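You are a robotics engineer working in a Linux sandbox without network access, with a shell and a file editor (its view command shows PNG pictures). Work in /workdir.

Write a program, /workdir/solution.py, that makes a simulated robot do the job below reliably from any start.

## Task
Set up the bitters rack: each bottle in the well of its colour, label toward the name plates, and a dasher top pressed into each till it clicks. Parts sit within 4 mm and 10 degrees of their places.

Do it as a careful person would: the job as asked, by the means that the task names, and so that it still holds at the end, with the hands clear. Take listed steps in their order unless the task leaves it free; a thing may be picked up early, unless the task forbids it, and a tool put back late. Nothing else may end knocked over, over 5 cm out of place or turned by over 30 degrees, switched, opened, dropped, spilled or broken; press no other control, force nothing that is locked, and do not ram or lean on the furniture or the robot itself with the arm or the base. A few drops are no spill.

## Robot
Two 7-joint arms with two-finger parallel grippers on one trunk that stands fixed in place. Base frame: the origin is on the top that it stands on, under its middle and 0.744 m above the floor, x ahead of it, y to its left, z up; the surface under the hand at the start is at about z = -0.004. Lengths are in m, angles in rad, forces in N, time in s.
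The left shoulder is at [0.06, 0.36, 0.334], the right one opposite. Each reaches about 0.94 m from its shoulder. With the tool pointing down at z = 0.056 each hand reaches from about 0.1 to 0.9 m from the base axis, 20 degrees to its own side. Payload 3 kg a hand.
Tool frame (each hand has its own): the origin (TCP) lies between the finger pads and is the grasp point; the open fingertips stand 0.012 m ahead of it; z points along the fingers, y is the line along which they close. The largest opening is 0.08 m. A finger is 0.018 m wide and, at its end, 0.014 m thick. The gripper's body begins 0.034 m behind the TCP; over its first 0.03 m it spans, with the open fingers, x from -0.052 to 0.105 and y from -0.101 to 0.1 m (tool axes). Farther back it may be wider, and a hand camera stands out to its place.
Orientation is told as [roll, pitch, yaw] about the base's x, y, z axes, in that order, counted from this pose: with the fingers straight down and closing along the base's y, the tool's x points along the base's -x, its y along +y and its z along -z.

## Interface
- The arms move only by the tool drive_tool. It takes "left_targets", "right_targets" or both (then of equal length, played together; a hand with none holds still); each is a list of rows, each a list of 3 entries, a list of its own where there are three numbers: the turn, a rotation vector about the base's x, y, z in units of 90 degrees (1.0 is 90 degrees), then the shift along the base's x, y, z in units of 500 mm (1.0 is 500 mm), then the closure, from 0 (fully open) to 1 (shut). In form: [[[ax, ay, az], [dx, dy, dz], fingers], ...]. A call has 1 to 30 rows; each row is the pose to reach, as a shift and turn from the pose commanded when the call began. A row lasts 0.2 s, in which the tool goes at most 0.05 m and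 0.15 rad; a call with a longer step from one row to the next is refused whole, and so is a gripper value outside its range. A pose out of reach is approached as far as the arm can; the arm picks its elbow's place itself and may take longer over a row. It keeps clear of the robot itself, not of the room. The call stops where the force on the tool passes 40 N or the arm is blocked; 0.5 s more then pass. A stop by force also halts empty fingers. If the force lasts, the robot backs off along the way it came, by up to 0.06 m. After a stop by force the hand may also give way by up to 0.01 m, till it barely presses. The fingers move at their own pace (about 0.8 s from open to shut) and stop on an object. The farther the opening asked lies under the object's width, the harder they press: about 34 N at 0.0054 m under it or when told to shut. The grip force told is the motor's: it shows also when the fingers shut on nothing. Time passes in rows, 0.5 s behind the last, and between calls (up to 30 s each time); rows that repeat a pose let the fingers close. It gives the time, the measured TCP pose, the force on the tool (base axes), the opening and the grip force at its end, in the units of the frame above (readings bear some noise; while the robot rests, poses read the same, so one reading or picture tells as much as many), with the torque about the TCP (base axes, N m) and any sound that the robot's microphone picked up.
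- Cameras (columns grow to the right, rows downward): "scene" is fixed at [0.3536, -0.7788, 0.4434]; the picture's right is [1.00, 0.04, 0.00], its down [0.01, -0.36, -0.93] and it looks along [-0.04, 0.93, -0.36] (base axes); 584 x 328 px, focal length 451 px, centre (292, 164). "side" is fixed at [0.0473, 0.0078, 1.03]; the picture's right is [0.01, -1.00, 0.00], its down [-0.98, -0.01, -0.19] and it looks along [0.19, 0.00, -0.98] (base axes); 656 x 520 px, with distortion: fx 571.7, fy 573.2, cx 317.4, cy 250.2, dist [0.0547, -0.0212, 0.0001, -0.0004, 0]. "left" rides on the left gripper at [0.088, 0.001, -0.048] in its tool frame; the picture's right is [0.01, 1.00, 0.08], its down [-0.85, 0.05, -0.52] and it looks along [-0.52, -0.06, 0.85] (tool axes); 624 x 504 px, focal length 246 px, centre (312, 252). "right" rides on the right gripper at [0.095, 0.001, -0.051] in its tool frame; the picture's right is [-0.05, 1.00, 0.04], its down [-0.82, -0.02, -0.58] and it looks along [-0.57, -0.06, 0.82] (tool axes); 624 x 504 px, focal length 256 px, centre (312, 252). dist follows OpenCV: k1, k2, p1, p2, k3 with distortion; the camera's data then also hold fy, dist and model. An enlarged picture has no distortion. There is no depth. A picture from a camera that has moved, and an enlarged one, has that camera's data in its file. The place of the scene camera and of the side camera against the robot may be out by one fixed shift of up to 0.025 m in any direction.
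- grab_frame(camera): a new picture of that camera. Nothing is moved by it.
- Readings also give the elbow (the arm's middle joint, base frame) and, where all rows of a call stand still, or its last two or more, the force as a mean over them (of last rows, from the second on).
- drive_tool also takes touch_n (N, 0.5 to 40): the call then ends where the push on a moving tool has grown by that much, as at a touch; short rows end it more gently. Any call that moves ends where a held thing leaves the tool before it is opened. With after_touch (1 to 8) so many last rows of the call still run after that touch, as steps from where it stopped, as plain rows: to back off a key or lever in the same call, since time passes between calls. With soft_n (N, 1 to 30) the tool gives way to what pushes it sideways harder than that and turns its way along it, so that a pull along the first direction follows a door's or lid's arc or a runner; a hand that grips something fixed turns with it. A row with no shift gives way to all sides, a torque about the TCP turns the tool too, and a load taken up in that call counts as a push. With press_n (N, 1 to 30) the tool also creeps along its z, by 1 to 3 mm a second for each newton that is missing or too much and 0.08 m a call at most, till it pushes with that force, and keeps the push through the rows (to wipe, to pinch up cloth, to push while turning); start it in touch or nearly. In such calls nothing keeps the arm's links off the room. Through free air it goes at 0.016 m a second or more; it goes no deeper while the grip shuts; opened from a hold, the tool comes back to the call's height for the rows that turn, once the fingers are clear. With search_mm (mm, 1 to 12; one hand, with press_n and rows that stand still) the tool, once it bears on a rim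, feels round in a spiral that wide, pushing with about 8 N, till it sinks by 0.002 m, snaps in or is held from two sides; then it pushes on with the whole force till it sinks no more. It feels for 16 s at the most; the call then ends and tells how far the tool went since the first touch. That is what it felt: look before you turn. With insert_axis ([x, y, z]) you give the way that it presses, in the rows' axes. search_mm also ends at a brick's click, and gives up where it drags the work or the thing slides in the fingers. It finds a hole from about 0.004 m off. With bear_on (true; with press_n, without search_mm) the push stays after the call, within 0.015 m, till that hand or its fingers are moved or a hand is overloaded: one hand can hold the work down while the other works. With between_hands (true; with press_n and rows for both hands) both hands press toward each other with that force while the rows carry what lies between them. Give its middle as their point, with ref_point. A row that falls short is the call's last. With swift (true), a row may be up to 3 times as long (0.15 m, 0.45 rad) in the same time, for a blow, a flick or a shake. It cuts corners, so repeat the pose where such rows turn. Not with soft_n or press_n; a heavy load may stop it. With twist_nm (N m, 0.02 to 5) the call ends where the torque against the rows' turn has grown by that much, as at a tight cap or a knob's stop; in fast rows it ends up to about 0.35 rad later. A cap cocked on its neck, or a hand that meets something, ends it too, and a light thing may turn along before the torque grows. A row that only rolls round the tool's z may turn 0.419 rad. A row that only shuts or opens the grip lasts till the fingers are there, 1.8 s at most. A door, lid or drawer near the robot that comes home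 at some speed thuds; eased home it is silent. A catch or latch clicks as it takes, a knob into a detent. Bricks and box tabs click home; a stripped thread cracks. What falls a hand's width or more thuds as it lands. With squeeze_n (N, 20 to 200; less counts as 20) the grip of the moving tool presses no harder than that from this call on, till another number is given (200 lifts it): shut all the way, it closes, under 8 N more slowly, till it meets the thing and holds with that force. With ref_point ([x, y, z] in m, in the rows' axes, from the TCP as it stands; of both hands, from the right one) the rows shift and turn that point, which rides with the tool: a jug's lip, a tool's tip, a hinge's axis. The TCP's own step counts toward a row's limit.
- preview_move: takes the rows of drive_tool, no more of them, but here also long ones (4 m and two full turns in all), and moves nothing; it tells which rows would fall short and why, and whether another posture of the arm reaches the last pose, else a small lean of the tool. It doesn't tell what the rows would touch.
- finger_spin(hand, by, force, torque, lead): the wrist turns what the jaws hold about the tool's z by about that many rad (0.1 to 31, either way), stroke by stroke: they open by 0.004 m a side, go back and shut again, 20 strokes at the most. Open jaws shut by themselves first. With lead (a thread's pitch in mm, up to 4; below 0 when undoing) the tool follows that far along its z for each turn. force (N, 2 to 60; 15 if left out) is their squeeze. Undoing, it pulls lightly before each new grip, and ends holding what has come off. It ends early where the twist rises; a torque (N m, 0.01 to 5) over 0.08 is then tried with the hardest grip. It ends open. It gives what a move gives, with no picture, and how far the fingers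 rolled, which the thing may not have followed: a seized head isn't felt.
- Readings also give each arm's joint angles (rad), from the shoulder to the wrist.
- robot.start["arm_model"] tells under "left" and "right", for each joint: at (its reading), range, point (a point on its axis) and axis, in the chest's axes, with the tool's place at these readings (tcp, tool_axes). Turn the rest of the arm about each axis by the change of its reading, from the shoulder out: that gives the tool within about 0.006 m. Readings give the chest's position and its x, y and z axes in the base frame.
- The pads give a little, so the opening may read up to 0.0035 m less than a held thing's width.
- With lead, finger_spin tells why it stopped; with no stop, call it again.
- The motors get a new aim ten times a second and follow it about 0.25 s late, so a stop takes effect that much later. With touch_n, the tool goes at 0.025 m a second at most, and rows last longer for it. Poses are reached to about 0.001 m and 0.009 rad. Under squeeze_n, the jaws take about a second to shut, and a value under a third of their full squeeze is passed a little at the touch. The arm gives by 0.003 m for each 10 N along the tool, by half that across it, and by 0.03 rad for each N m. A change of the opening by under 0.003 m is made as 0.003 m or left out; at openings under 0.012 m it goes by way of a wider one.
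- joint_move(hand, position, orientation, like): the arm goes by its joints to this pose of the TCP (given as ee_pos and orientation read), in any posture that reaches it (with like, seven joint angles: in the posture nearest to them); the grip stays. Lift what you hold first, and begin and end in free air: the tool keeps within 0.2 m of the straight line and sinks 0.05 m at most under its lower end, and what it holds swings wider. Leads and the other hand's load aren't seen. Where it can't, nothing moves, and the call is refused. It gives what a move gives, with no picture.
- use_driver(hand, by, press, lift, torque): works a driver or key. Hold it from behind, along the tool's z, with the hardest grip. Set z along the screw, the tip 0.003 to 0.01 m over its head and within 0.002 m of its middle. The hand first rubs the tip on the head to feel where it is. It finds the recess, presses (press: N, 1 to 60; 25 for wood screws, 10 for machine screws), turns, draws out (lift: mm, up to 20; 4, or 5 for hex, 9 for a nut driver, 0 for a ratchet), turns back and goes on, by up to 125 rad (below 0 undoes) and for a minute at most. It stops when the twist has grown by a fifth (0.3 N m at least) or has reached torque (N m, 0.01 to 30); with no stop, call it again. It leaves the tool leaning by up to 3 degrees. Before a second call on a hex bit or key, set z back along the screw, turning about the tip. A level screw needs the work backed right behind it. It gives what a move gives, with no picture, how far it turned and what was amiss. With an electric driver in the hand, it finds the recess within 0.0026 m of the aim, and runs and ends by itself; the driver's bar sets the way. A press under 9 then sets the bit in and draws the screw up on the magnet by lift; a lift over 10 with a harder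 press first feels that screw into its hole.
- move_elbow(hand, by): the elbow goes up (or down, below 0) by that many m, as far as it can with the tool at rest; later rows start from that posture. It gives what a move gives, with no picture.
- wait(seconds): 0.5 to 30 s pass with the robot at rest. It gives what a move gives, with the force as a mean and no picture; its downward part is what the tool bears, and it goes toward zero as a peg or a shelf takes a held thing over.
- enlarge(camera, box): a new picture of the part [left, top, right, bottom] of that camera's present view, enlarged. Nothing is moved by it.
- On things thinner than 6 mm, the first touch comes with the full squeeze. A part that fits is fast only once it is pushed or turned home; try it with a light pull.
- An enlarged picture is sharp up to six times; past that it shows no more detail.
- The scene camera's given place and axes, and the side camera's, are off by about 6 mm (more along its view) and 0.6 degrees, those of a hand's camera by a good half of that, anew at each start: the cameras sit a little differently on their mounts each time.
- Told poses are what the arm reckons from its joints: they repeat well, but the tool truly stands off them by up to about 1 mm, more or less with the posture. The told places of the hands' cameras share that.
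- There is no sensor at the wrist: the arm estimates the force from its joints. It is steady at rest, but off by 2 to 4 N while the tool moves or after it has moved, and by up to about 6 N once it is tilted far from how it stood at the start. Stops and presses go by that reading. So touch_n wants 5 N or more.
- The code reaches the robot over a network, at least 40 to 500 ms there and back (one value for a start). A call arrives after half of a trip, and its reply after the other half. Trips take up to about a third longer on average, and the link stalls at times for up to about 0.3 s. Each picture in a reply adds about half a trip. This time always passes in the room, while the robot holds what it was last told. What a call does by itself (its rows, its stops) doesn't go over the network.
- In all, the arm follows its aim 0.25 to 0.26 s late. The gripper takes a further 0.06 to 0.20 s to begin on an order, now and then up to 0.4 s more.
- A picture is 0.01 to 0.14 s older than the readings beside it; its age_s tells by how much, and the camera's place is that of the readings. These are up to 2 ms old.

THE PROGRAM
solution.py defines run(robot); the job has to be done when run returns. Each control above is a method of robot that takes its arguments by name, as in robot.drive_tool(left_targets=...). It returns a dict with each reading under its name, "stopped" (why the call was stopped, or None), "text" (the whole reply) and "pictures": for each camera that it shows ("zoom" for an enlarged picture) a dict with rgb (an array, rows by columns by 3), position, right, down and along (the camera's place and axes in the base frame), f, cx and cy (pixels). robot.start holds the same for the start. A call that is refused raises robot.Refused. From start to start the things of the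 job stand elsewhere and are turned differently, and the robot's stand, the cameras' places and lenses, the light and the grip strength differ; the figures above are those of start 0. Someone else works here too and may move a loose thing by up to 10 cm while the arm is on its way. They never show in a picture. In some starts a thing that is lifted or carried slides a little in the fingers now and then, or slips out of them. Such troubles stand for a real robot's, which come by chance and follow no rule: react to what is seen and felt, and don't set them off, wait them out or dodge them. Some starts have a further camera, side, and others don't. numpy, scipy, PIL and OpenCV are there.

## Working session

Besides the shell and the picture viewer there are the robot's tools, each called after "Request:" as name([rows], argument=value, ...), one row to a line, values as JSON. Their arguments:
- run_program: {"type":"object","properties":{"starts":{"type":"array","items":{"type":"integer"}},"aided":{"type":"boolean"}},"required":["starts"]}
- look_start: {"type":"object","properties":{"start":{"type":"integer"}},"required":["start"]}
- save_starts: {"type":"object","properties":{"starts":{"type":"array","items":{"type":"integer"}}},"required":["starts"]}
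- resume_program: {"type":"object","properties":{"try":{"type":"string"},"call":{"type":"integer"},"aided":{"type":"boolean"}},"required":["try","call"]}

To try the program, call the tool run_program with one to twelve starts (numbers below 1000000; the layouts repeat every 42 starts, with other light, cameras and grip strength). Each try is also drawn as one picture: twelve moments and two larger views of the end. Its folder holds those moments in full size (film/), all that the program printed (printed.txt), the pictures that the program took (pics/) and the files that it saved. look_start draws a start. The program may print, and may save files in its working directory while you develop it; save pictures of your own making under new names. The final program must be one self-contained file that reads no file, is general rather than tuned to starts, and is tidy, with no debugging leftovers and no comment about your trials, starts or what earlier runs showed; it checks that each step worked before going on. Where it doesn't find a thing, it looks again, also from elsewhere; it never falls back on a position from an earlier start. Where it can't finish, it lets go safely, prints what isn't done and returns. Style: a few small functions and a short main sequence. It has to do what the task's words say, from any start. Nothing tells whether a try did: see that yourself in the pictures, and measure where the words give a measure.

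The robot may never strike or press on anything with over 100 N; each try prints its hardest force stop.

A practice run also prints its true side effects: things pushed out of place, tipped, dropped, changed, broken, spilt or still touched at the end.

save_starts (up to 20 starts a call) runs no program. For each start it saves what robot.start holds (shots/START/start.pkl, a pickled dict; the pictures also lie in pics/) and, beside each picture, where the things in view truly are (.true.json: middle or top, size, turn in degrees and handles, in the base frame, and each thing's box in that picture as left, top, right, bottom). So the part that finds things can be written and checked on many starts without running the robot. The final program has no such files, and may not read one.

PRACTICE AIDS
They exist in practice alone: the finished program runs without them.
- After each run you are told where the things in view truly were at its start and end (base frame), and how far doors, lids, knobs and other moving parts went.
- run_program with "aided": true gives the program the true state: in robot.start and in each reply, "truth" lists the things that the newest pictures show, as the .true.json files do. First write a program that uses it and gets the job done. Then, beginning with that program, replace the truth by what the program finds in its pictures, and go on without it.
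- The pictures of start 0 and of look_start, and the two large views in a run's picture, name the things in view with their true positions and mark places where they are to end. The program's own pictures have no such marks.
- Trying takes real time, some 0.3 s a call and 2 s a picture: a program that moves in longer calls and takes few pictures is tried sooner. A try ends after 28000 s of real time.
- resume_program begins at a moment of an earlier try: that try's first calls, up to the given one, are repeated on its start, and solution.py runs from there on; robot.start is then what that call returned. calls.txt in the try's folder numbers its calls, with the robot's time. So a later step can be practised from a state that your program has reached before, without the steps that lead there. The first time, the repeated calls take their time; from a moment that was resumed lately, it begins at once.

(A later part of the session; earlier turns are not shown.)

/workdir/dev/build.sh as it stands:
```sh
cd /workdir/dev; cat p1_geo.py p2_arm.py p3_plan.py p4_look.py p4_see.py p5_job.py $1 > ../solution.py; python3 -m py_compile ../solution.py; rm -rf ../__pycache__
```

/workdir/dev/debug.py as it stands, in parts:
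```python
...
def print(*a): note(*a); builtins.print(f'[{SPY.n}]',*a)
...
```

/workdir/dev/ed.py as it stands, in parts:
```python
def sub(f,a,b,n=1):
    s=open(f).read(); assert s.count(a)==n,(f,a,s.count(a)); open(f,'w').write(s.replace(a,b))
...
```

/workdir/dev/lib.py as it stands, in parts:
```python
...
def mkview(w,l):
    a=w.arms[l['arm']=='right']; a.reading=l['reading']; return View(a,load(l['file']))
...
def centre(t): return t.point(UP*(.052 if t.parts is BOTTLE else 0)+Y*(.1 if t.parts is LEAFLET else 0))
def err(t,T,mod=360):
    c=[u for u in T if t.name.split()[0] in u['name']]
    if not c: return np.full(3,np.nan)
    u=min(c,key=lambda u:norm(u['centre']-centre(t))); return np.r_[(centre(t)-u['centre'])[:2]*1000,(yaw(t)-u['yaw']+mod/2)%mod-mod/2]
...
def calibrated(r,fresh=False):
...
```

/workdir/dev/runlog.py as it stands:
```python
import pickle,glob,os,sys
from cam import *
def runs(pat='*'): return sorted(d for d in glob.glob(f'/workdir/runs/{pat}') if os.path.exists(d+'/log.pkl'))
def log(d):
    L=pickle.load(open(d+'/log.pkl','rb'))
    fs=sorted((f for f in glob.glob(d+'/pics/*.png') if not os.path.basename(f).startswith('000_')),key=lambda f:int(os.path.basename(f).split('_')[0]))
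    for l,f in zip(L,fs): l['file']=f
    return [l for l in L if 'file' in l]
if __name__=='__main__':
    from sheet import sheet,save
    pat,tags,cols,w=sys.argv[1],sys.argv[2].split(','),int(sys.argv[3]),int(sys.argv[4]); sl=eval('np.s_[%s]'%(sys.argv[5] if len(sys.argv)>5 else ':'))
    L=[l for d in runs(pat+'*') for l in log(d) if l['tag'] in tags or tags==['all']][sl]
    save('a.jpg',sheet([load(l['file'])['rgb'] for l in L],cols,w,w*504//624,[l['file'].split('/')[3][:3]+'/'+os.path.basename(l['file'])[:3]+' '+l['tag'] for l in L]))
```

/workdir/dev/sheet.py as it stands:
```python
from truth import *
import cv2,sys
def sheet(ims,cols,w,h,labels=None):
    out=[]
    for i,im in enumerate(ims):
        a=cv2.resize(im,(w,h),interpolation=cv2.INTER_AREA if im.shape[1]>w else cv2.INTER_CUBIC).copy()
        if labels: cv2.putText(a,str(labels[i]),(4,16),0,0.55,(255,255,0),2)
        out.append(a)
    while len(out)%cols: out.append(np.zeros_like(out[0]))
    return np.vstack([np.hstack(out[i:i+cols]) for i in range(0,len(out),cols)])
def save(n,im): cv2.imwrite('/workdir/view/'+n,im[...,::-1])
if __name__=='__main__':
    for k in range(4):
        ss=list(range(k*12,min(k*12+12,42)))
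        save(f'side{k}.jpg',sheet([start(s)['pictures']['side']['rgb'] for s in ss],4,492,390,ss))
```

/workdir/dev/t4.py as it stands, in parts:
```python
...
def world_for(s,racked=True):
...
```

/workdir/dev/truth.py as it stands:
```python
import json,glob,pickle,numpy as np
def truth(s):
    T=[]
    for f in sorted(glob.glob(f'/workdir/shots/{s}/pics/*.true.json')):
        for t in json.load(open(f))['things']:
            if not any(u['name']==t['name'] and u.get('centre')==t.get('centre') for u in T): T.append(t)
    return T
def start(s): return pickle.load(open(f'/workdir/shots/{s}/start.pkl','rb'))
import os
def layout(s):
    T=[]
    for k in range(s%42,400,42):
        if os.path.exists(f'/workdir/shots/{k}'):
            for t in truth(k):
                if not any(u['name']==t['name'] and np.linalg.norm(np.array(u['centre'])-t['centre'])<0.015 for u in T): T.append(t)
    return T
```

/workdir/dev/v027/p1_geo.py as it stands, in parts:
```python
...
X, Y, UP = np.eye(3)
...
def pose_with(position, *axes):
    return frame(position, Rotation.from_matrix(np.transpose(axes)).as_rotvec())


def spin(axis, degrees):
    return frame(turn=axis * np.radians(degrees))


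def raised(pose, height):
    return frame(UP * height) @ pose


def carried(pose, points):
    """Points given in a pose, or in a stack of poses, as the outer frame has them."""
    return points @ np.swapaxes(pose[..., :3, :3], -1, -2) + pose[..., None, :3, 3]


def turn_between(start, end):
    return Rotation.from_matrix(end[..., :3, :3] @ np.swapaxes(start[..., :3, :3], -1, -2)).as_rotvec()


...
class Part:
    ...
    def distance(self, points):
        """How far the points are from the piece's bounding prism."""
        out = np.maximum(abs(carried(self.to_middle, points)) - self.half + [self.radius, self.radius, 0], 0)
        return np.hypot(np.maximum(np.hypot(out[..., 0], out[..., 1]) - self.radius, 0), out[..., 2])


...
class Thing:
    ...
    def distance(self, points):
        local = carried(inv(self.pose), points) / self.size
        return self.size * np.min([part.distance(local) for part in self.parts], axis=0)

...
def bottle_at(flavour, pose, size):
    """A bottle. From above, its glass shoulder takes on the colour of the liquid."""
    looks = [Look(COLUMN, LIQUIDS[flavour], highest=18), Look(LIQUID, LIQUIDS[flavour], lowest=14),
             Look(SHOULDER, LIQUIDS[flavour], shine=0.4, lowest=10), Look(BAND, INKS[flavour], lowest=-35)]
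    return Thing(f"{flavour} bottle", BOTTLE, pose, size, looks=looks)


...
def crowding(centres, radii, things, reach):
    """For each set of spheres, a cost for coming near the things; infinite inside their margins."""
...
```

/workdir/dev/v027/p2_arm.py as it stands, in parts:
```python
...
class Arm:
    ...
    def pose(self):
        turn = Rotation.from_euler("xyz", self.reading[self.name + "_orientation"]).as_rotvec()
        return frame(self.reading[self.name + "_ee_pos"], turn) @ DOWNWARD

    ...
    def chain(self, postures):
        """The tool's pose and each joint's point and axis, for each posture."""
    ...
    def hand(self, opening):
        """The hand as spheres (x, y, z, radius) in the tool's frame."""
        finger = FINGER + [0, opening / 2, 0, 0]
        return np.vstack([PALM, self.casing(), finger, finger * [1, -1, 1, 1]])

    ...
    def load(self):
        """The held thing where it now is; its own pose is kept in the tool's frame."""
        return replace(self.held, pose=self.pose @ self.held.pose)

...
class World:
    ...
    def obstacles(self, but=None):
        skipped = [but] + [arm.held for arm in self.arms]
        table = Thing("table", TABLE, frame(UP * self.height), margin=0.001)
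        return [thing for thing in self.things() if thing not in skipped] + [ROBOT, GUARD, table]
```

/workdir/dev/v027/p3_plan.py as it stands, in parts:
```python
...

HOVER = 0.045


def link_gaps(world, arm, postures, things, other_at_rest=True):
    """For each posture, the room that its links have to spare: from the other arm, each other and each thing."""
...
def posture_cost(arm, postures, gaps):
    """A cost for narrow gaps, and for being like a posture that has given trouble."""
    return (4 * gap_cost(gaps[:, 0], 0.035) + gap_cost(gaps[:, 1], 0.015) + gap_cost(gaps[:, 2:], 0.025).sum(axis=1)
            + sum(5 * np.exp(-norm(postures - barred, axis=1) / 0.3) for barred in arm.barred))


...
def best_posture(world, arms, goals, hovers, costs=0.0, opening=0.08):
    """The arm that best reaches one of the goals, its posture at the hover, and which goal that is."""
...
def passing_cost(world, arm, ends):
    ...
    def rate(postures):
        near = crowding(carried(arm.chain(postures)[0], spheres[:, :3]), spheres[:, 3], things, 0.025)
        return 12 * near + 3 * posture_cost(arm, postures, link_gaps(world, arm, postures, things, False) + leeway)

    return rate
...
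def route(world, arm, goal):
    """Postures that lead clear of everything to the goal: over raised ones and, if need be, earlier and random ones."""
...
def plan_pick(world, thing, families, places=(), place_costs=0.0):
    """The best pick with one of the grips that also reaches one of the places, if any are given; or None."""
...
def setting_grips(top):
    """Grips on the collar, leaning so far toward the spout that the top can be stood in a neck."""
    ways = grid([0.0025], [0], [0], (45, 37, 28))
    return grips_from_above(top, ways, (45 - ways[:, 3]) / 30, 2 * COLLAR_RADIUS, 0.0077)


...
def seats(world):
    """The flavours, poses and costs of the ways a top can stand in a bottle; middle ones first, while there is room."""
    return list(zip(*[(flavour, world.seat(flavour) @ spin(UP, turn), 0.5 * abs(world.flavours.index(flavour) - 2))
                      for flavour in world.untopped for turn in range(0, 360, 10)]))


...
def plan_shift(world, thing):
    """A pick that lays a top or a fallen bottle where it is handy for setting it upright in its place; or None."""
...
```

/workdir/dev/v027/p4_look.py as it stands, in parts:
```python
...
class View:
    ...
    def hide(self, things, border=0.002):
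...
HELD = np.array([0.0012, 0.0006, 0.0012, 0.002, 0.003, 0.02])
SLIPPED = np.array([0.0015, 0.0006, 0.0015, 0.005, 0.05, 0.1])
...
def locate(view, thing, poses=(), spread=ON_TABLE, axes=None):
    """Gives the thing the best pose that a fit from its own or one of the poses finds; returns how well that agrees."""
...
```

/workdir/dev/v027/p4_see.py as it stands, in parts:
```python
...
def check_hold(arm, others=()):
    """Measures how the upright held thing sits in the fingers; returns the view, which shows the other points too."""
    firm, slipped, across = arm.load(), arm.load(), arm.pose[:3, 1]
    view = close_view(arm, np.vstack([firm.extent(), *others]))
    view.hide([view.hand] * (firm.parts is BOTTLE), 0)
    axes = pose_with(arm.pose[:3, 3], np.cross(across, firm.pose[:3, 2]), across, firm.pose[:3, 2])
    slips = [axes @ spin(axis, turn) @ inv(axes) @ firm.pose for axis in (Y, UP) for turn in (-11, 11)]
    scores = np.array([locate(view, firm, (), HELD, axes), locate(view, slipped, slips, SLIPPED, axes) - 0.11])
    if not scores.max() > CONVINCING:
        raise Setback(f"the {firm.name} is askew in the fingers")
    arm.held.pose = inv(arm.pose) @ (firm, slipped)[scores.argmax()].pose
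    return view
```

```bash
cd /workdir/dev; cat > w8.py <<'E'
from lib import *
import lib
R=[]; out=[]
for r,w,l,v,u in []: pass
for r in sum((runs(p+'*') for p in sys.argv[1].split(',')),[]):
    w,L=calibrated(r)
    for l in L:
        if not l['tag'].startswith('held') or 'bottle' not in l['fits'][0][0]: continue
        f=l['fits'][0][0].split()[0]; u=[t for t in l['truth'] if f in t['name']]
        if not u: continue
        u=u[0]; v=mkview(w,l); v.hide([v.hand],0); a=v.arm; P=l['fits'][0][1]; across=a.pose[:3,1]
        axes=pose_with(a.pose[:3,3],np.cross(across,P[:3,2]),across,P[:3,2])
        slips=[axes@spin(ax,t)@inv(axes)@P for ax in (Y,UP) for t in (-11,11)]
        row=[]
        for sp,ps in ((HELD,()),(HELD*[1,1,2.5,1,1,1],()),(SLIPPED,slips)):
            b=bottle_at(f,P,w.size); s=locate(v,b,ps,sp,axes); row+=[s,np.degrees(np.arccos(min(1,b.pose[2,2]))),norm((centre(b)-u['centre'])[:2])*1000,(centre(b)-u['centre'])[2]*1000,err(b,[u])[2]]
        d=v.told[:3,3]-a.pose[:3,3]
        out.append((r[-11:],l['call'],f,np.degrees(np.arcsin(d[2]/norm(d))),u['tilt'],np.array(row)))
pickle.dump(out,open(f'/tmp/held{sys.argv[2]}.pkl','wb'))
E
export OMP_NUM_THREADS=1; (timeout 570 python3 w8.py 024,020,027 0 > /tmp/a0 2>&1 & timeout 570 python3 w8.py 022,021,018,026 1 > /tmp/a1 2>&1; wait); cat /tmp/a0 /tmp/a1; python3 - <<'E'
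import pickle,numpy as np
np.set_printoptions(precision=2,suppress=True,linewidth=200)
O=pickle.load(open('/tmp/held0.pkl','rb'))+pickle.load(open('/tmp/held1.pkl','rb')); print(len(O))
for o in O:
    r=o[5]
    if r[10]-r[0]>.07 or o[4]>2: print(o[0],o[1],o[2][:3],'el%.0f'%o[3],'true',o[4],'| %.2f e%.1f z%.1f y%.0f'%tuple(r[[0,2,3,4]]),'| %.2f z%.1f'%tuple(r[[5,8]]),'| %.2f t%.0f e%.1f z%.1f y%.0f'%tuple(r[10:]))
E
```

```text
313
24_start108 227 lav el43 true 0 | 0.54 e2.5 z1.3 y-0 | 0.55 z1.7 | 0.63 t2 e1.2 z-0.6 y1
024_start86 80 ora el76 true 0 | 0.47 e1.0 z0.8 y-0 | 0.49 z5.4 | 0.59 t2 e0.7 z0.3 y0
024_start86 278 lem el76 true 0 | 0.55 e0.5 z1.3 y-1 | 0.55 z1.3 | 0.73 t2 e0.1 z1.4 y-0
024_start89 223 lem el73 true 2 | 0.43 e2.2 z5.3 y4 | 0.42 z10.4 | 0.56 t2 e2.0 z9.5 y-1
024_start90 178 che el72 true 0 | 0.59 e1.2 z-1.2 y0 | 0.59 z-1.4 | 0.71 t2 e1.7 z-1.1 y0
024_start91 201 lav el14 true 0 | 0.53 e1.4 z0.3 y0 | 0.53 z0.9 | 0.61 t2 e1.7 z0.3 y-0
024_start97 161 cel el73 true 0 | 0.63 e1.9 z1.6 y-2 | 0.63 z1.6 | 0.72 t2 e2.3 z2.3 y-1
024_start97 194 che el73 true 1 | 0.51 e1.5 z3.3 y0 | 0.52 z4.6 | 0.65 t6 e2.4 z2.0 y0
020_start13 208 che el73 true 0 | 0.54 e4.8 z-1.6 y1 | 0.55 z8.2 | 0.66 t8 e2.7 z5.5 y-0
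020_start14 164 che el-1 true 0 | 0.59 e1.8 z0.6 y-1 | 0.58 z0.6 | 0.67 t2 e2.4 z1.1 y-2
020_start16 296 lav el30 true 0 | 0.50 e2.0 z0.1 y-1 | 0.50 z0.1 | 0.57 t1 e1.4 z0.9 y-1
020_start18 196 lav el45 true 0 | 0.49 e1.3 z1.7 y-1 | 0.50 z1.8 | 0.60 t2 e0.2 z-0.7 y-0
27_start100 264 lav el44 true 0 | 0.52 e1.5 z-0.1 y-0 | 0.51 z-0.0 | 0.60 t2 e0.5 z-1.1 y-0
27_start102 219 lav el60 true 0 | 0.51 e1.4 z1.2 y-0 | 0.52 z5.2 | 0.62 t1 e0.8 z0.7 y0
27_start104 157 che el60 true 0 | 0.48 e1.1 z-2.2 y1 | 0.47 z-3.0 | 0.60 t14 e4.9 z1.6 y2
27_start105 127 cel el-20 true 24 | 0.08 e18.2 z-4.2 y14 | 0.12 z-4.2 | 0.72 t22 e3.9 z-1.9 y3
27_start105 159 che el74 true 0 | 0.46 e0.7 z-0.9 y0 | 0.52 z8.4 | 0.66 t5 e1.9 z1.1 y0
27_start105 256 che el74 true 0 | 0.56 e0.6 z0.4 y-1 | 0.56 z0.6 | 0.65 t3 e1.4 z-0.5 y0
27_start106 81 ora el74 true 0 | 0.52 e1.1 z0.8 y1 | 0.51 z0.9 | 0.60 t2 e0.4 z-0.6 y0
027_start84 283 lav el31 true 3 | 0.37 e0.6 z1.6 y5 | 0.38 z2.6 | 0.54 t5 e0.8 z-0.8 y1
027_start98 187 che el1 true 0 | 0.58 e0.5 z0.2 y-1 | 0.59 z0.2 | 0.66 t1 e0.7 z0.4 y-2
027_start99 103 cel el74 true 1 | 0.52 e0.7 z2.3 y4 | 0.52 z3.6 | 0.60 t1 e0.8 z2.9 y2
022_start30 142 che el73 true 0 | 0.51 e0.9 z3.4 y-1 | 0.51 z3.6 | 0.67 t4 e1.2 z0.8 y0
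022_start33 234 lav el44 true 0 | 0.53 e1.6 z-0.3 y-1 | 0.55 z0.1 | 0.62 t2 e0.4 z-1.1 y-0
022_start35 214 lav el29 true 0 | 0.59 e1.3 z3.2 y-1 | 0.58 z3.1 | 0.66 t2 e0.4 z1.3 y0
022_start38 175 lem el61 true 0 | 0.48 e1.2 z-2.8 y0 | 0.49 z-3.2 | 0.58 t1 e1.9 z-0.8 y-0
022_start39 109 cel el74 true 0 | 0.63 e0.5 z-0.8 y-1 | 0.63 z-0.8 | 0.77 t3 e1.4 z-1.3 y-0
022_start39 214 lav el29 true 0 | 0.53 e1.9 z1.2 y8 | 0.53 z1.3 | 0.67 t2 e0.8 z-0.3 y0
022_start41 85 ora el74 true 0 | 0.43 e1.4 z0.8 y0 | 0.43 z1.0 | 0.51 t5 e1.7 z2.8 y0
022_start41 118 cel el75 true 0 | 0.63 e1.6 z3.4 y0 | 0.63 z3.9 | 0.72 t3 e2.5 z2.5 y-0
022_start41 196 lem el-1 true 0 | 0.57 e1.1 z-0.0 y1 | 0.57 z0.0 | 0.65 t3 e1.5 z0.1 y4
021_start21 114 cel el-3 true 0 | 0.49 e1.5 z0.9 y-1 | 0.49 z0.9 | 0.56 t2 e1.5 z1.2 y-1
021_start21 184 lem el14 true 0 | 0.54 e0.5 z0.7 y-1 | 0.54 z0.6 | 0.64 t2 e0.3 z1.4 y4
021_start22 96 ora el-1 true 0 | 0.46 e1.3 z0.1 y3 | 0.46 z0.1 | 0.54 t3 e1.8 z1.1 y-2
021_start22 260 lav el45 true 0 | 0.57 e1.1 z1.2 y0 | 0.57 z1.3 | 0.65 t2 e0.3 z-0.3 y-1
021_start25 233 lav el43 true 0 | 0.46 e1.3 z1.4 y-0 | 0.48 z1.7 | 0.54 t2 e0.2 z0.2 y-1
021_start26 280 lav el44 true 0 | 0.58 e1.2 z0.1 y-1 | 0.57 z0.2 | 0.74 t2 e0.4 z-2.1 y1
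021_start27 250 lav el-1 true 0 | 0.45 e0.2 z-0.6 y0 | 0.45 z-0.6 | 0.52 t2 e0.7 z-0.7 y-0
021_start28 286 lav el43 true 0 | 0.36 e1.0 z0.1 y2 | 0.36 z0.2 | 0.47 t2 e1.0 z-0.9 y-1
021_start30 202 cel el29 true 0 | 0.62 e0.6 z-0.7 y-3 | 0.62 z-0.7 | 0.70 t0 e1.1 z-1.1 y0
021_start30 236 che el73 true 0 | 0.52 e0.7 z2.3 y1 | 0.51 z5.6 | 0.68 t3 e0.9 z1.5 y0
021_start30 312 che el74 true 0 | 0.57 e0.6 z-0.8 y0 | 0.57 z-0.8 | 0.64 t4 e1.0 z0.7 y0
/018_start9 96 cel el30 true 0 | 0.47 e1.3 z1.5 y-7 | 0.46 z1.6 | 0.62 t0 e0.6 z1.1 y0
/018_start9 504 lav el75 true 1 | 0.50 e1.2 z0.5 y5 | 0.49 z1.0 | 0.68 t4 e1.1 z1.9 y0
026_start86 81 ora el76 true 0 | 0.46 e1.0 z1.6 y0 | 0.48 z8.7 | 0.58 t2 e0.4 z1.3 y0
026_start86 212 lem el-19 true 0 | 0.33 e2.7 z0.9 y-0 | 0.33 z0.9 | 0.53 t2 e4.2 z0.5 y5
026_start95 165 che el-2 true 0 | 0.55 e1.4 z-0.7 y-1 | 0.55 z-0.7 | 0.63 t3 e1.8 z0.4 y-2
```

```bash
cd /workdir/dev; python3 - <<'E'
from ed import *
sub('p4_see.py','''    scores = np.array([locate(view, firm, (), HELD, axes), locate(view, slipped, slips, SLIPPED, axes) - 0.11])
''','''    scores = np.array([locate(view, firm, (), HELD, axes), locate(view, slipped, slips, SLIPPED, axes)])
    # A lean hardly shows from overhead, so there it takes better proof.
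    overhead = (view.told - arm.pose)[2, 3] > 0.82 * norm(arm.mount[:3, 3])
    scores[1] -= 0.23 if overhead and slipped.pose[2, 2] < np.cos(0.055) else 0.11
''')
sub('p3_plan.py','''        near = crowding(carried(arm.chain(postures)[0], spheres[:, :3]), spheres[:, 3], things, 0.025)
        return 12 * near + 3 * posture_cost(arm, postures, link_gaps(world, arm, postures, things, False) + leeway)
''','''        poses = arm.chain(postures)[0]
        cost = 12 * crowding(carried(poses, spheres[:, :3]), spheres[:, 3], things, 0.025)
        cost += 3 * posture_cost(arm, postures, link_gaps(world, arm, postures, things, False) + leeway)
        return cost + LOWW[0] * poses[:, 2, 3] ** 2 * bool(arm.held)
''')
sub('p3_plan.py','HOVER = 0.045\n','HOVER = 0.045\nLOWW = [0]\n')
E
cat > w9.py <<'E'
from t4 import *
R=[]
for s in range(int(sys.argv[1]),42,4):
    w=world_for(s); _,places,costs=seats(w)
    for top in list(w.loose_tops)[:3]:
        p=plan_pick(w,top,[setting_grips(top)],places,costs); kind=0
        if not p or p.cost>11: p=plan_shift(w,top); kind=1
        if not p: continue
        a=p.arm; P=top.pose; a.held=top; top.pose=inv(p.grip); a.reading[a.name+'_joint angles']=p.posture; a.reading[a.name+'_width']=.021
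        goals=np.array(p.places)@p.grip
        try:
            _,q,_=best_posture(w,[a],goals,raised(goals,HOVER),p.place_costs,.033); row=[kind]
            for k in (0,100,300):
                LOWW[0]=k; path=[p.posture]+route(w,a,q); W=a.chain(np.vstack([np.linspace(x,y,100) for x,y in zip(path,path[1:])]))[0]
                dt=.2*np.maximum(norm(np.diff(W[:,:3,3],axis=0),axis=1)/.018,norm(turn_between(W[:-1],W[1:]),axis=1)/.09); z=W[1:,2,3]
                H=a.hand(.021); g=min((t.distance(carried(W[::5],H[:,:3]))-H[:,3]).min() for t in w.obstacles() if t.name not in('guard',))
                row+=[dt.sum(),z@dt/dt.sum(),z.max(),g]
            R.append(row); print(s,np.array(row),flush=True)
        except Setback as e: print(s,e)
        a.held=None; top.pose=P; a.reading[a.name+'_joint angles']=a.rest
R=np.array(R); np.set_printoptions(precision=3); print(R[R[:,0]==0].mean(0),R[R[:,0]==1].mean(0),sep='\n')
E
export OMP_NUM_THREADS=1; (timeout 570 python3 w9.py 0 > /tmp/a0 2>&1 & timeout 570 python3 w9.py 2 > /tmp/a1 2>&1; wait); tail -22 /tmp/a0; tail -2 /tmp/a1
```

```text
16 [0.   9.21 0.25 0.31 0.02 6.89 0.19 0.23 0.02 6.02 0.16 0.23 0.01]
16 [0.   9.27 0.27 0.43 0.02 7.1  0.19 0.23 0.02 6.47 0.17 0.19 0.02]
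20 [ 0.   11.89  0.26  0.43  0.04 10.55  0.2   0.31  0.04  9.67  0.16  0.23  0.02]
20 [ 0.   10.74  0.27  0.33  0.02  8.41  0.19  0.23  0.02  8.41  0.19  0.23  0.02]
20 [1.   9.   0.2  0.31 0.04 5.98 0.1  0.12 0.04 5.98 0.1  0.12 0.04]
24 [ 0.   10.03  0.27  0.43  0.02  7.39  0.19  0.23  0.02  6.36  0.16  0.23  0.01]
24 [ 1.   26.71  0.28  0.43  0.03 19.77  0.18  0.32  0.04 17.01  0.12  0.2   0.02]
24 [ 0.   11.29  0.26  0.43  0.04  9.67  0.2   0.31  0.04  8.64  0.17  0.23  0.03]
28 [ 0.   10.06  0.27  0.43  0.04  7.83  0.19  0.23  0.04  7.8   0.2   0.31  0.02]
28 [ 1.   27.67  0.27  0.43  0.02 30.81  0.22  0.43  0.02 26.79  0.23  0.43  0.02]
28 [0.   8.48 0.23 0.31 0.04 6.27 0.16 0.23 0.04 6.27 0.16 0.23 0.04]
32 [0.   9.88 0.26 0.32 0.04 7.65 0.2  0.31 0.04 6.48 0.16 0.23 0.04]
32 [1.   7.4  0.18 0.32 0.04 4.28 0.09 0.11 0.04 4.25 0.08 0.12 0.04]
32 [1.   4.83 0.12 0.2  0.04 3.54 0.08 0.12 0.04 2.75 0.05 0.06 0.03]
36 [0.   9.81 0.25 0.31 0.03 7.57 0.18 0.23 0.03 6.71 0.16 0.23 0.03]
36 [0.   9.24 0.28 0.43 0.03 7.1  0.19 0.23 0.03 7.1  0.19 0.23 0.03]
36 [ 0.   11.83  0.26  0.43  0.04 10.13  0.19  0.31  0.03 10.13  0.19  0.31  0.03]
40 [ 1.   16.97  0.19  0.32  0.03 15.55  0.14  0.2   0.02 14.63  0.11  0.2   0.  ]
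40 [0.   9.31 0.24 0.43 0.04 7.72 0.19 0.31 0.04 6.59 0.15 0.23 0.03]
40 [ 0.   12.7   0.27  0.43  0.03 10.4   0.19  0.23  0.03  9.5   0.15  0.23  0.02]
[ 0.    10.451  0.264  0.389  0.032  8.38   0.194  0.265  0.031  7.669  0.17   0.241  0.023]
[ 1.    11.438  0.185  0.294  0.032  9.809  0.127  0.193  0.031  8.88   0.107  0.157  0.027]
[ 0.    10.454  0.264  0.409  0.032  8.38   0.194  0.276  0.032  7.715  0.168  0.236  0.027]
[1.    9.159 0.184 0.28  0.037 7.142 0.126 0.163 0.037 6.503 0.1   0.131 0.028]
```

```bash
cd /workdir/dev; python3 - <<'E'
from ed import *
sub('p3_plan.py','HOVER = 0.045\nLOWW = [0]\n','HOVER = 0.045\n')
sub('p3_plan.py','''        return cost + LOWW[0] * poses[:, 2, 3] ** 2 * bool(arm.held)
''','''        drop = (poses @ arm.held.pose)[:, 2, 3] - world.height if arm.held else 0.0
        return cost + 150 * drop ** 2
''')
E
sh ev.sh 27 93 290 308 chart; sh ev.sh 27 93 380 394 chart; python3 pic.py 3 420 27/102:260 27/93:249,386,393 24/94:334 27/103:287
```

```text
[295] locate held_ top 0.70 [ 0.1 -0.3 -0.3] [-0.   0.   0.2]
[295] locate held_ top 0.72 [ 0.2 -0.5 -0.3] [-1.4 -0.6  5. ]
[295] locate held_ lemon bottle 0.78 [-0.4 -0.2  0. ] [-0.  0. -0.]
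[297] lower [-0.1, 0.4, -0.7]
[300] locate put_top top 0.69 [ 0.2 -0.6  0. ] [0. 0. 0.]
[303] locate top top 0.76 [ 0.9 -0.9  0. ] [0. 0. 0.]
[303] plan top [0.176 0.077 0.   ] left [-0.64  0.75  1.16  2.96 -2.6   0.6  -1.42]
[307] Setback: the left arm has no clear way.
[382] locate put_top top 0.73 [ 0.8 -1.   0. ] [0. 0. 0.]
[386] locate top top 0.51 [-1.1 -1.1  0. ] [0. 0. 0.]
[386] plan top [0.176 0.077 0.   ] left [ 0.79  0.2   0.36  2.72 -0.15  0.59  0.1 ]
[393] locate re_top top 0.00 [0. 0. 0.] [0. 0. 0.]
[393] Setback: the top is not where it was.
```

View /workdir/view/a.jpg

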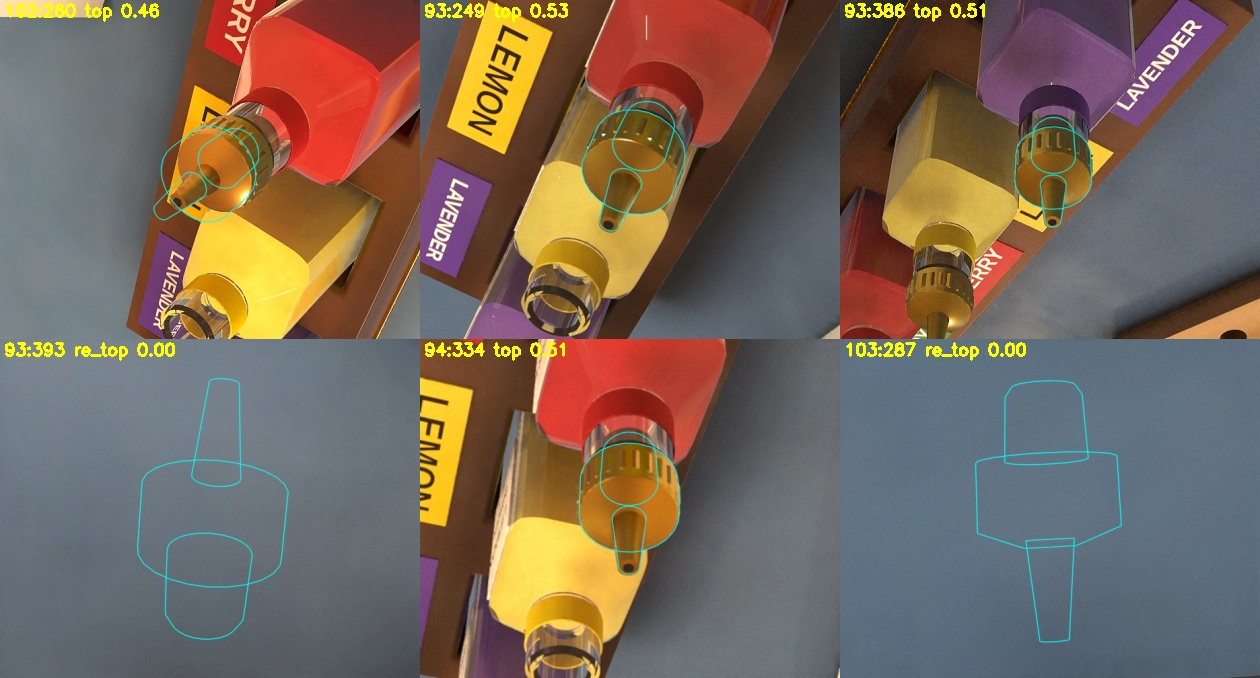

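```bash
cd /workdir/dev; cat build.sh; wc -l p*.py debug.py; cat p5_job.py
```

```text
cd /workdir/dev; cat p1_geo.py p2_arm.py p3_plan.py p4_look.py p4_see.py p5_job.py $1 > ../solution.py; python3 -m py_compile ../solution.py; rm -rf ../__pycache__
  221 p1_geo.py
  244 p2_arm.py
  316 p3_plan.py
  219 p4_look.py
  263 p4_see.py
  268 p5_job.py
   10 pic.py
   21 plotlay.py
   35 probe.py
   16 probe2.py
   15 probe3.py
   59 debug.py
 1687 total
# ---------------------------------------------------------------- handling

def fetch(world, pick):
    """Carries out a pick, looking at the thing once more from right above it."""
    arm, thing = pick.arm, pick.thing
    arm.grip(pick.opening)
    travel(world, arm, pick.posture)
    recheck(world, arm, thing)
    hover, grip = thing.pose @ pick.hover, thing.pose @ pick.grip
    if norm((hover - arm.aim)[:3, 3]) > 0.008 or norm(turn_between(hover, arm.aim)) > 0.2:
        raise Setback(f"the {thing.name} has moved")
    reached = arm.drive(hover) and arm.drive(grip, step=0.005, touch_n=8)
    if reached:
        arm.grip(0.0)
    if not reached or arm.width < 0.003:
        arm.barred.append(pick.posture)
        arm.grip(pick.opening)
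        arm.drive(hover)
        raise Setback(f"the fingers did not get round the {thing.name}")
    arm.held, arm.origin, thing.pose = thing, (pick.posture, hover, grip), inv(arm.pose) @ thing.pose
    arm.drive(hover)
    return arm


def bring_over(world, arm, places, costs=0.0):
    """Carries the held thing to just above the best of the places; returns which that is."""
    goals = np.array(places) @ inv(arm.held.pose)
    _, posture, choice = best_posture(world, [arm], goals, raised(goals, HOVER), costs, arm.width + 0.012)
    travel(world, arm, posture)
    return choice


def lower(arm, place, depth=0.0):
    """Lowers the held thing onto its place, or into a hole that deep, feeling for the hole if it meets the rim."""
    goal = place @ inv(arm.held.pose)
    arm.drive(raised(goal, depth + 0.008), touch_n=12)
    arm.drive(raised(goal, -0.002), step=0.003, touch_n=7)
    if depth and (arm.pose - goal)[2, 3] > depth / 2:
        arm.trace([arm.aim] * 3, press_n=8, search_mm=4, insert_axis=[0, 0, -1])
    if (arm.pose - goal)[2, 3] > max(depth / 2, 0.005):
        arm.barred.append(arm.joints)
        raise Setback(f"the {arm.held.name} did not go down all the way")


def let_go(arm, hover=None):
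    thing, arm.held = arm.held, None
    thing.pose = arm.pose @ thing.pose
    arm.grip(arm.width + 0.012)
    arm.drive(raised(arm.aim, HOVER) if hover is None else hover)


def set_aside(world, pick):
    """Moves a thing to the best of its pick's places on the table; tells whether there was a pick."""
    if pick:
        arm = fetch(world, pick)
        spot = pick.places[bring_over(world, arm, pick.places, pick.place_costs)]
        lower(arm, spot)
        let_go(arm, raised(arm.aim, 1.5 * HOVER))
        pick.thing.pose, pick.thing.known = spot, False
        pick.thing.guesses = [spot @ spin(spot[2, :3], turn) for turn in (-30, 30)]
    return bool(pick)


def rack_bottle(world, arm, flavour):
    """Stands the held bottle in its well, and looks whether it sits there with its label toward the plate."""
    bottle = arm.held
    bring_over(world, arm, [world.well(flavour)])
    recheck(world, arm, world.rack)
    check_hold(arm)
    lower(arm, world.well(flavour), WELL_DEPTH)
    let_go(arm)
    world.racked.add(flavour)
    bottle.pose = world.well(flavour)
    find_label(world, bottle, (1, 0, 0, 0))
    if bottle.same_place(replace(bottle, pose=world.well(flavour))):
        world.follow_rack()
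    else:
        world.forget(bottle)


def set_top(world, arm):
    """Stands the held top in the neck of a bottle that has none."""
    top, (flavours, places, costs) = arm.held, seats(world)
    choice = bring_over(world, arm, places, costs)
    flavour, seat = flavours[choice], places[choice]
    bottle = world.bottles[flavour]
    arm.drive(raised(seat @ inv(top.pose), 0.025))
    view = check_hold(arm, [bottle.point(BAND.points)])
    band = replace(bottle, looks=bottle.looks[-1:])
    if not locate(view, band, spread=NUDGED, axes=view.told) > CONVINCING:
        bottle.known = False
        raise Setback(f"the {bottle.name} is not where it was")
    seat, arm.snapped = frame(band.place - bottle.place) @ seat, False
    lower(arm, seat, CORK_DEPTH)
    let_go(arm)
    world.loose_tops.remove(top)
    world.tops[flavour] = seated_top(seat, world.size)
    if arm.snapped:
        world.clicked.add(flavour)
    recheck(world, arm, world.tops[flavour])


def press_top(world, flavour):
    """Pushes a top home with the shut fingertips, and listens for its click."""
    def over_spout(turn):
        return frame(top.point(UP * SPOUT_TIP) + UP * 0.02) @ spin(UP, turn) @ DOWNWARD

    top, turns = world.tops[flavour], range(0, 360, 30)
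    goals = np.array([over_spout(turn) for turn in turns])
    arm, posture, choice = best_posture(world, world.arms, goals, raised(goals, 0.03), opening=0.0)
    arm.grip(0.0)
    travel(world, arm, posture)
    recheck(world, arm, top)
    start, arm.snapped = over_spout(turns[choice]), False
    arm.drive(start)
    arm.drive(raised(start, -0.028), step=0.001, touch_n=32)
    if not arm.reading["stopped"]:
        world.forget(top)
    arm.drive(raised(start, 0.03))
    if not arm.snapped:
        raise Setback(f"no click from the top of the {flavour} bottle")
    world.clicked.add(flavour)
    recheck(world, arm, top)


# ---------------------------------------------------------------- the job

MOST_STEPS, MOST_SETBACKS = 60, 8


def hemmed_in(world, top):
    """Whether filling the rack would make this top hard to reach."""
    if world.rack.distance(top.place[None])[0] > 0.09:
        return False
    full = filled(world)
    full.tops = {flavour: top_at(full.seat(flavour), world.size) for flavour in FLAVOURS}
    now, later = (plan_pick(state, top, shifting_grips(top)) for state in (world, full))
    return now and (not later or later.cost > max(now.cost + 1.5, 7))


def move_bottle(world, flavour):
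    """Racks the bottle or, if it has fallen or its label is hidden, sets it aside; tells whether it could."""
    bottle = world.bottles[flavour]
    if find_label(world, bottle) and (pick := plan_pick(world, bottle, [neck_grips(bottle)], [world.well(flavour)])):
        rack_bottle(world, fetch(world, pick), flavour)
        return True
    grips = neck_grips(bottle) if bottle.upright else body_grips(bottle)
    pick = plan_pick(world, bottle, [grips], free_places(world, bottle))
    return set_aside(world, pick if bottle.upright else cheapest([pick, plan_shift(world, bottle)]))


def next_bottle(world):
    """Moves one of the bottles, or first a top that they would hem in; tells whether it could."""
    return (set_aside(world, cheapest(plan_shift(world, top) for top in world.loose_tops if hemmed_in(world, top)))
            or any(move_bottle(world, flavour) for flavour in np.roll(world.unracked, -world.setbacks).tolist()))


def next_top(world):
    """Sets a top into a bottle or, if that is easier, first lays one more handily; tells whether it could."""
    if not world.untopped:
        return False
    _, places, costs = seats(world)
    pick = best = cheapest(plan_pick(world, top, [setting_grips(top)], places, costs) for top in world.loose_tops)
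    if not pick or pick.cost > 11:
        best = cheapest([pick] + [plan_shift(world, top) for top in world.loose_tops])
    if not pick or best is not pick:
        return set_aside(world, best)
    set_top(world, fetch(world, pick))
    return True


def next_press(world):
    waiting = [flavour for flavour in world.flavours if flavour in world.tops and flavour not in world.clicked]
    if waiting:
        press_top(world, waiting[0])
    return bool(waiting)


def take_stock(world):
    """Looks closely at what is only roughly known. A top that is missing from the table is sought in the bottles."""
    for thing in (world.rack, *map(world.bottles.get, world.racked), *world.tops.values(), *world.loose_tops):
        if thing in world.loose_tops[len(world.untopped):]:
            world.forget(thing)
        elif not thing.known:
            examine(world, thing)
    for flavour in world.untopped:
        if world.setbacks and not world.unracked and len(world.loose_tops) < len(world.untopped):
            world.tops[flavour] = replace(seated_top(world.seat(flavour), world.size), guesses=[world.seat(flavour)])
            examine(world, world.tops[flavour])


def advance(world):
    """Does the next step of the job."""
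    if world.unracked:
        if not next_bottle(world):
            raise Setback("no grip reaches the remaining bottles")
    elif not (next_top(world) or next_press(world)):
        raise Setback("no further top is in sight and within reach")


def unseen_things():
    """Where the leaflet and the walls may stand, for all that is known before the first look."""
    walls = [walls_at(frame([0.38, -0.2, 0]) @ spin(UP, turn)) for turn in (-14, 14)]
    return walls + [Thing("leaflet", [slab(200, 900, 0, 290)], frame(X * 0.62))]


def rise(world):
    """Takes the hands up and back from where they start."""
    for arm in world.arms:
        arm.drive(raised(arm.aim, 0.42 - arm.aim[2, 3]), step=0.025)
        arm.drive(frame([0.46, 0.36 * arm.side, 0.42]) @ DOWNWARD, step=0.025)
        eye, target = np.multiply(LOOKOUTS[-1], [1, arm.side, 1])
        arm.rest = arm.solve(lookout(arm, eye, target, Y)[None], np.array([[-0.1, -0.3, 0, 2, 0, 1.8, -0.1]]))[0][0]


def stand_back(world):
    """Lifts the hands off the work, returns what they hold to where it came from, and takes them to their rest."""
    for arm in sorted(world.arms, key=lambda each: each.aim[2, 3]):
        if arm.aim[2, 3] < 0.25:
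            arm.drive(raised(arm.aim, HOVER), touch_n=12)
        if arm.held:
            posture, hover, grip = arm.origin
            travel(world, arm, posture)
            arm.drive(hover)
            arm.drive(grip, step=0.005, touch_n=7)
            let_go(arm, hover)
        travel(world, arm, arm.rest)


def put_down(world):
    """Sets what the hands still hold on whatever is right below it."""
    for arm in world.arms:
        if arm.held:
            arm.drive(raised(arm.aim, world.height - arm.aim[2, 3]), step=0.005, touch_n=7)
            let_go(arm)


def report(world):
    for flavour in FLAVOURS:
        if flavour not in world.racked:
            print(f"Not done: the {flavour} bottle is not in its well.")
        if flavour not in world.clicked:
            print(f"Not done: the {flavour} bottle has no top clicked in.")


def attempt(world, *steps):
    """Takes the steps, counting the setbacks in a row; tells whether all went as planned."""
    try:
        for step in steps:
            step(world)
        world.setbacks = 0
    except (Setback, world.arms[0].robot.Refused) as trouble:
        print(f"Setback: {trouble}.")
        world.setbacks += 1
    return not world.setbacks


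def run(robot):
    world = World([Arm(robot, "left"), Arm(robot, "right")], unseen_things())
    attempt(world, rise, stand_back, survey)
    for _ in range(MOST_STEPS):
        fresh_look = (stand_back, survey) if world.setbacks else ()
        attempt(world, *fresh_look, take_stock, advance)
        if len(world.clicked) == len(FLAVOURS) or world.setbacks == MOST_SETBACKS:
            break
    if not any(attempt(world, stand_back) for _ in range(3)):
        attempt(world, put_down, stand_back)
    report(world)
```

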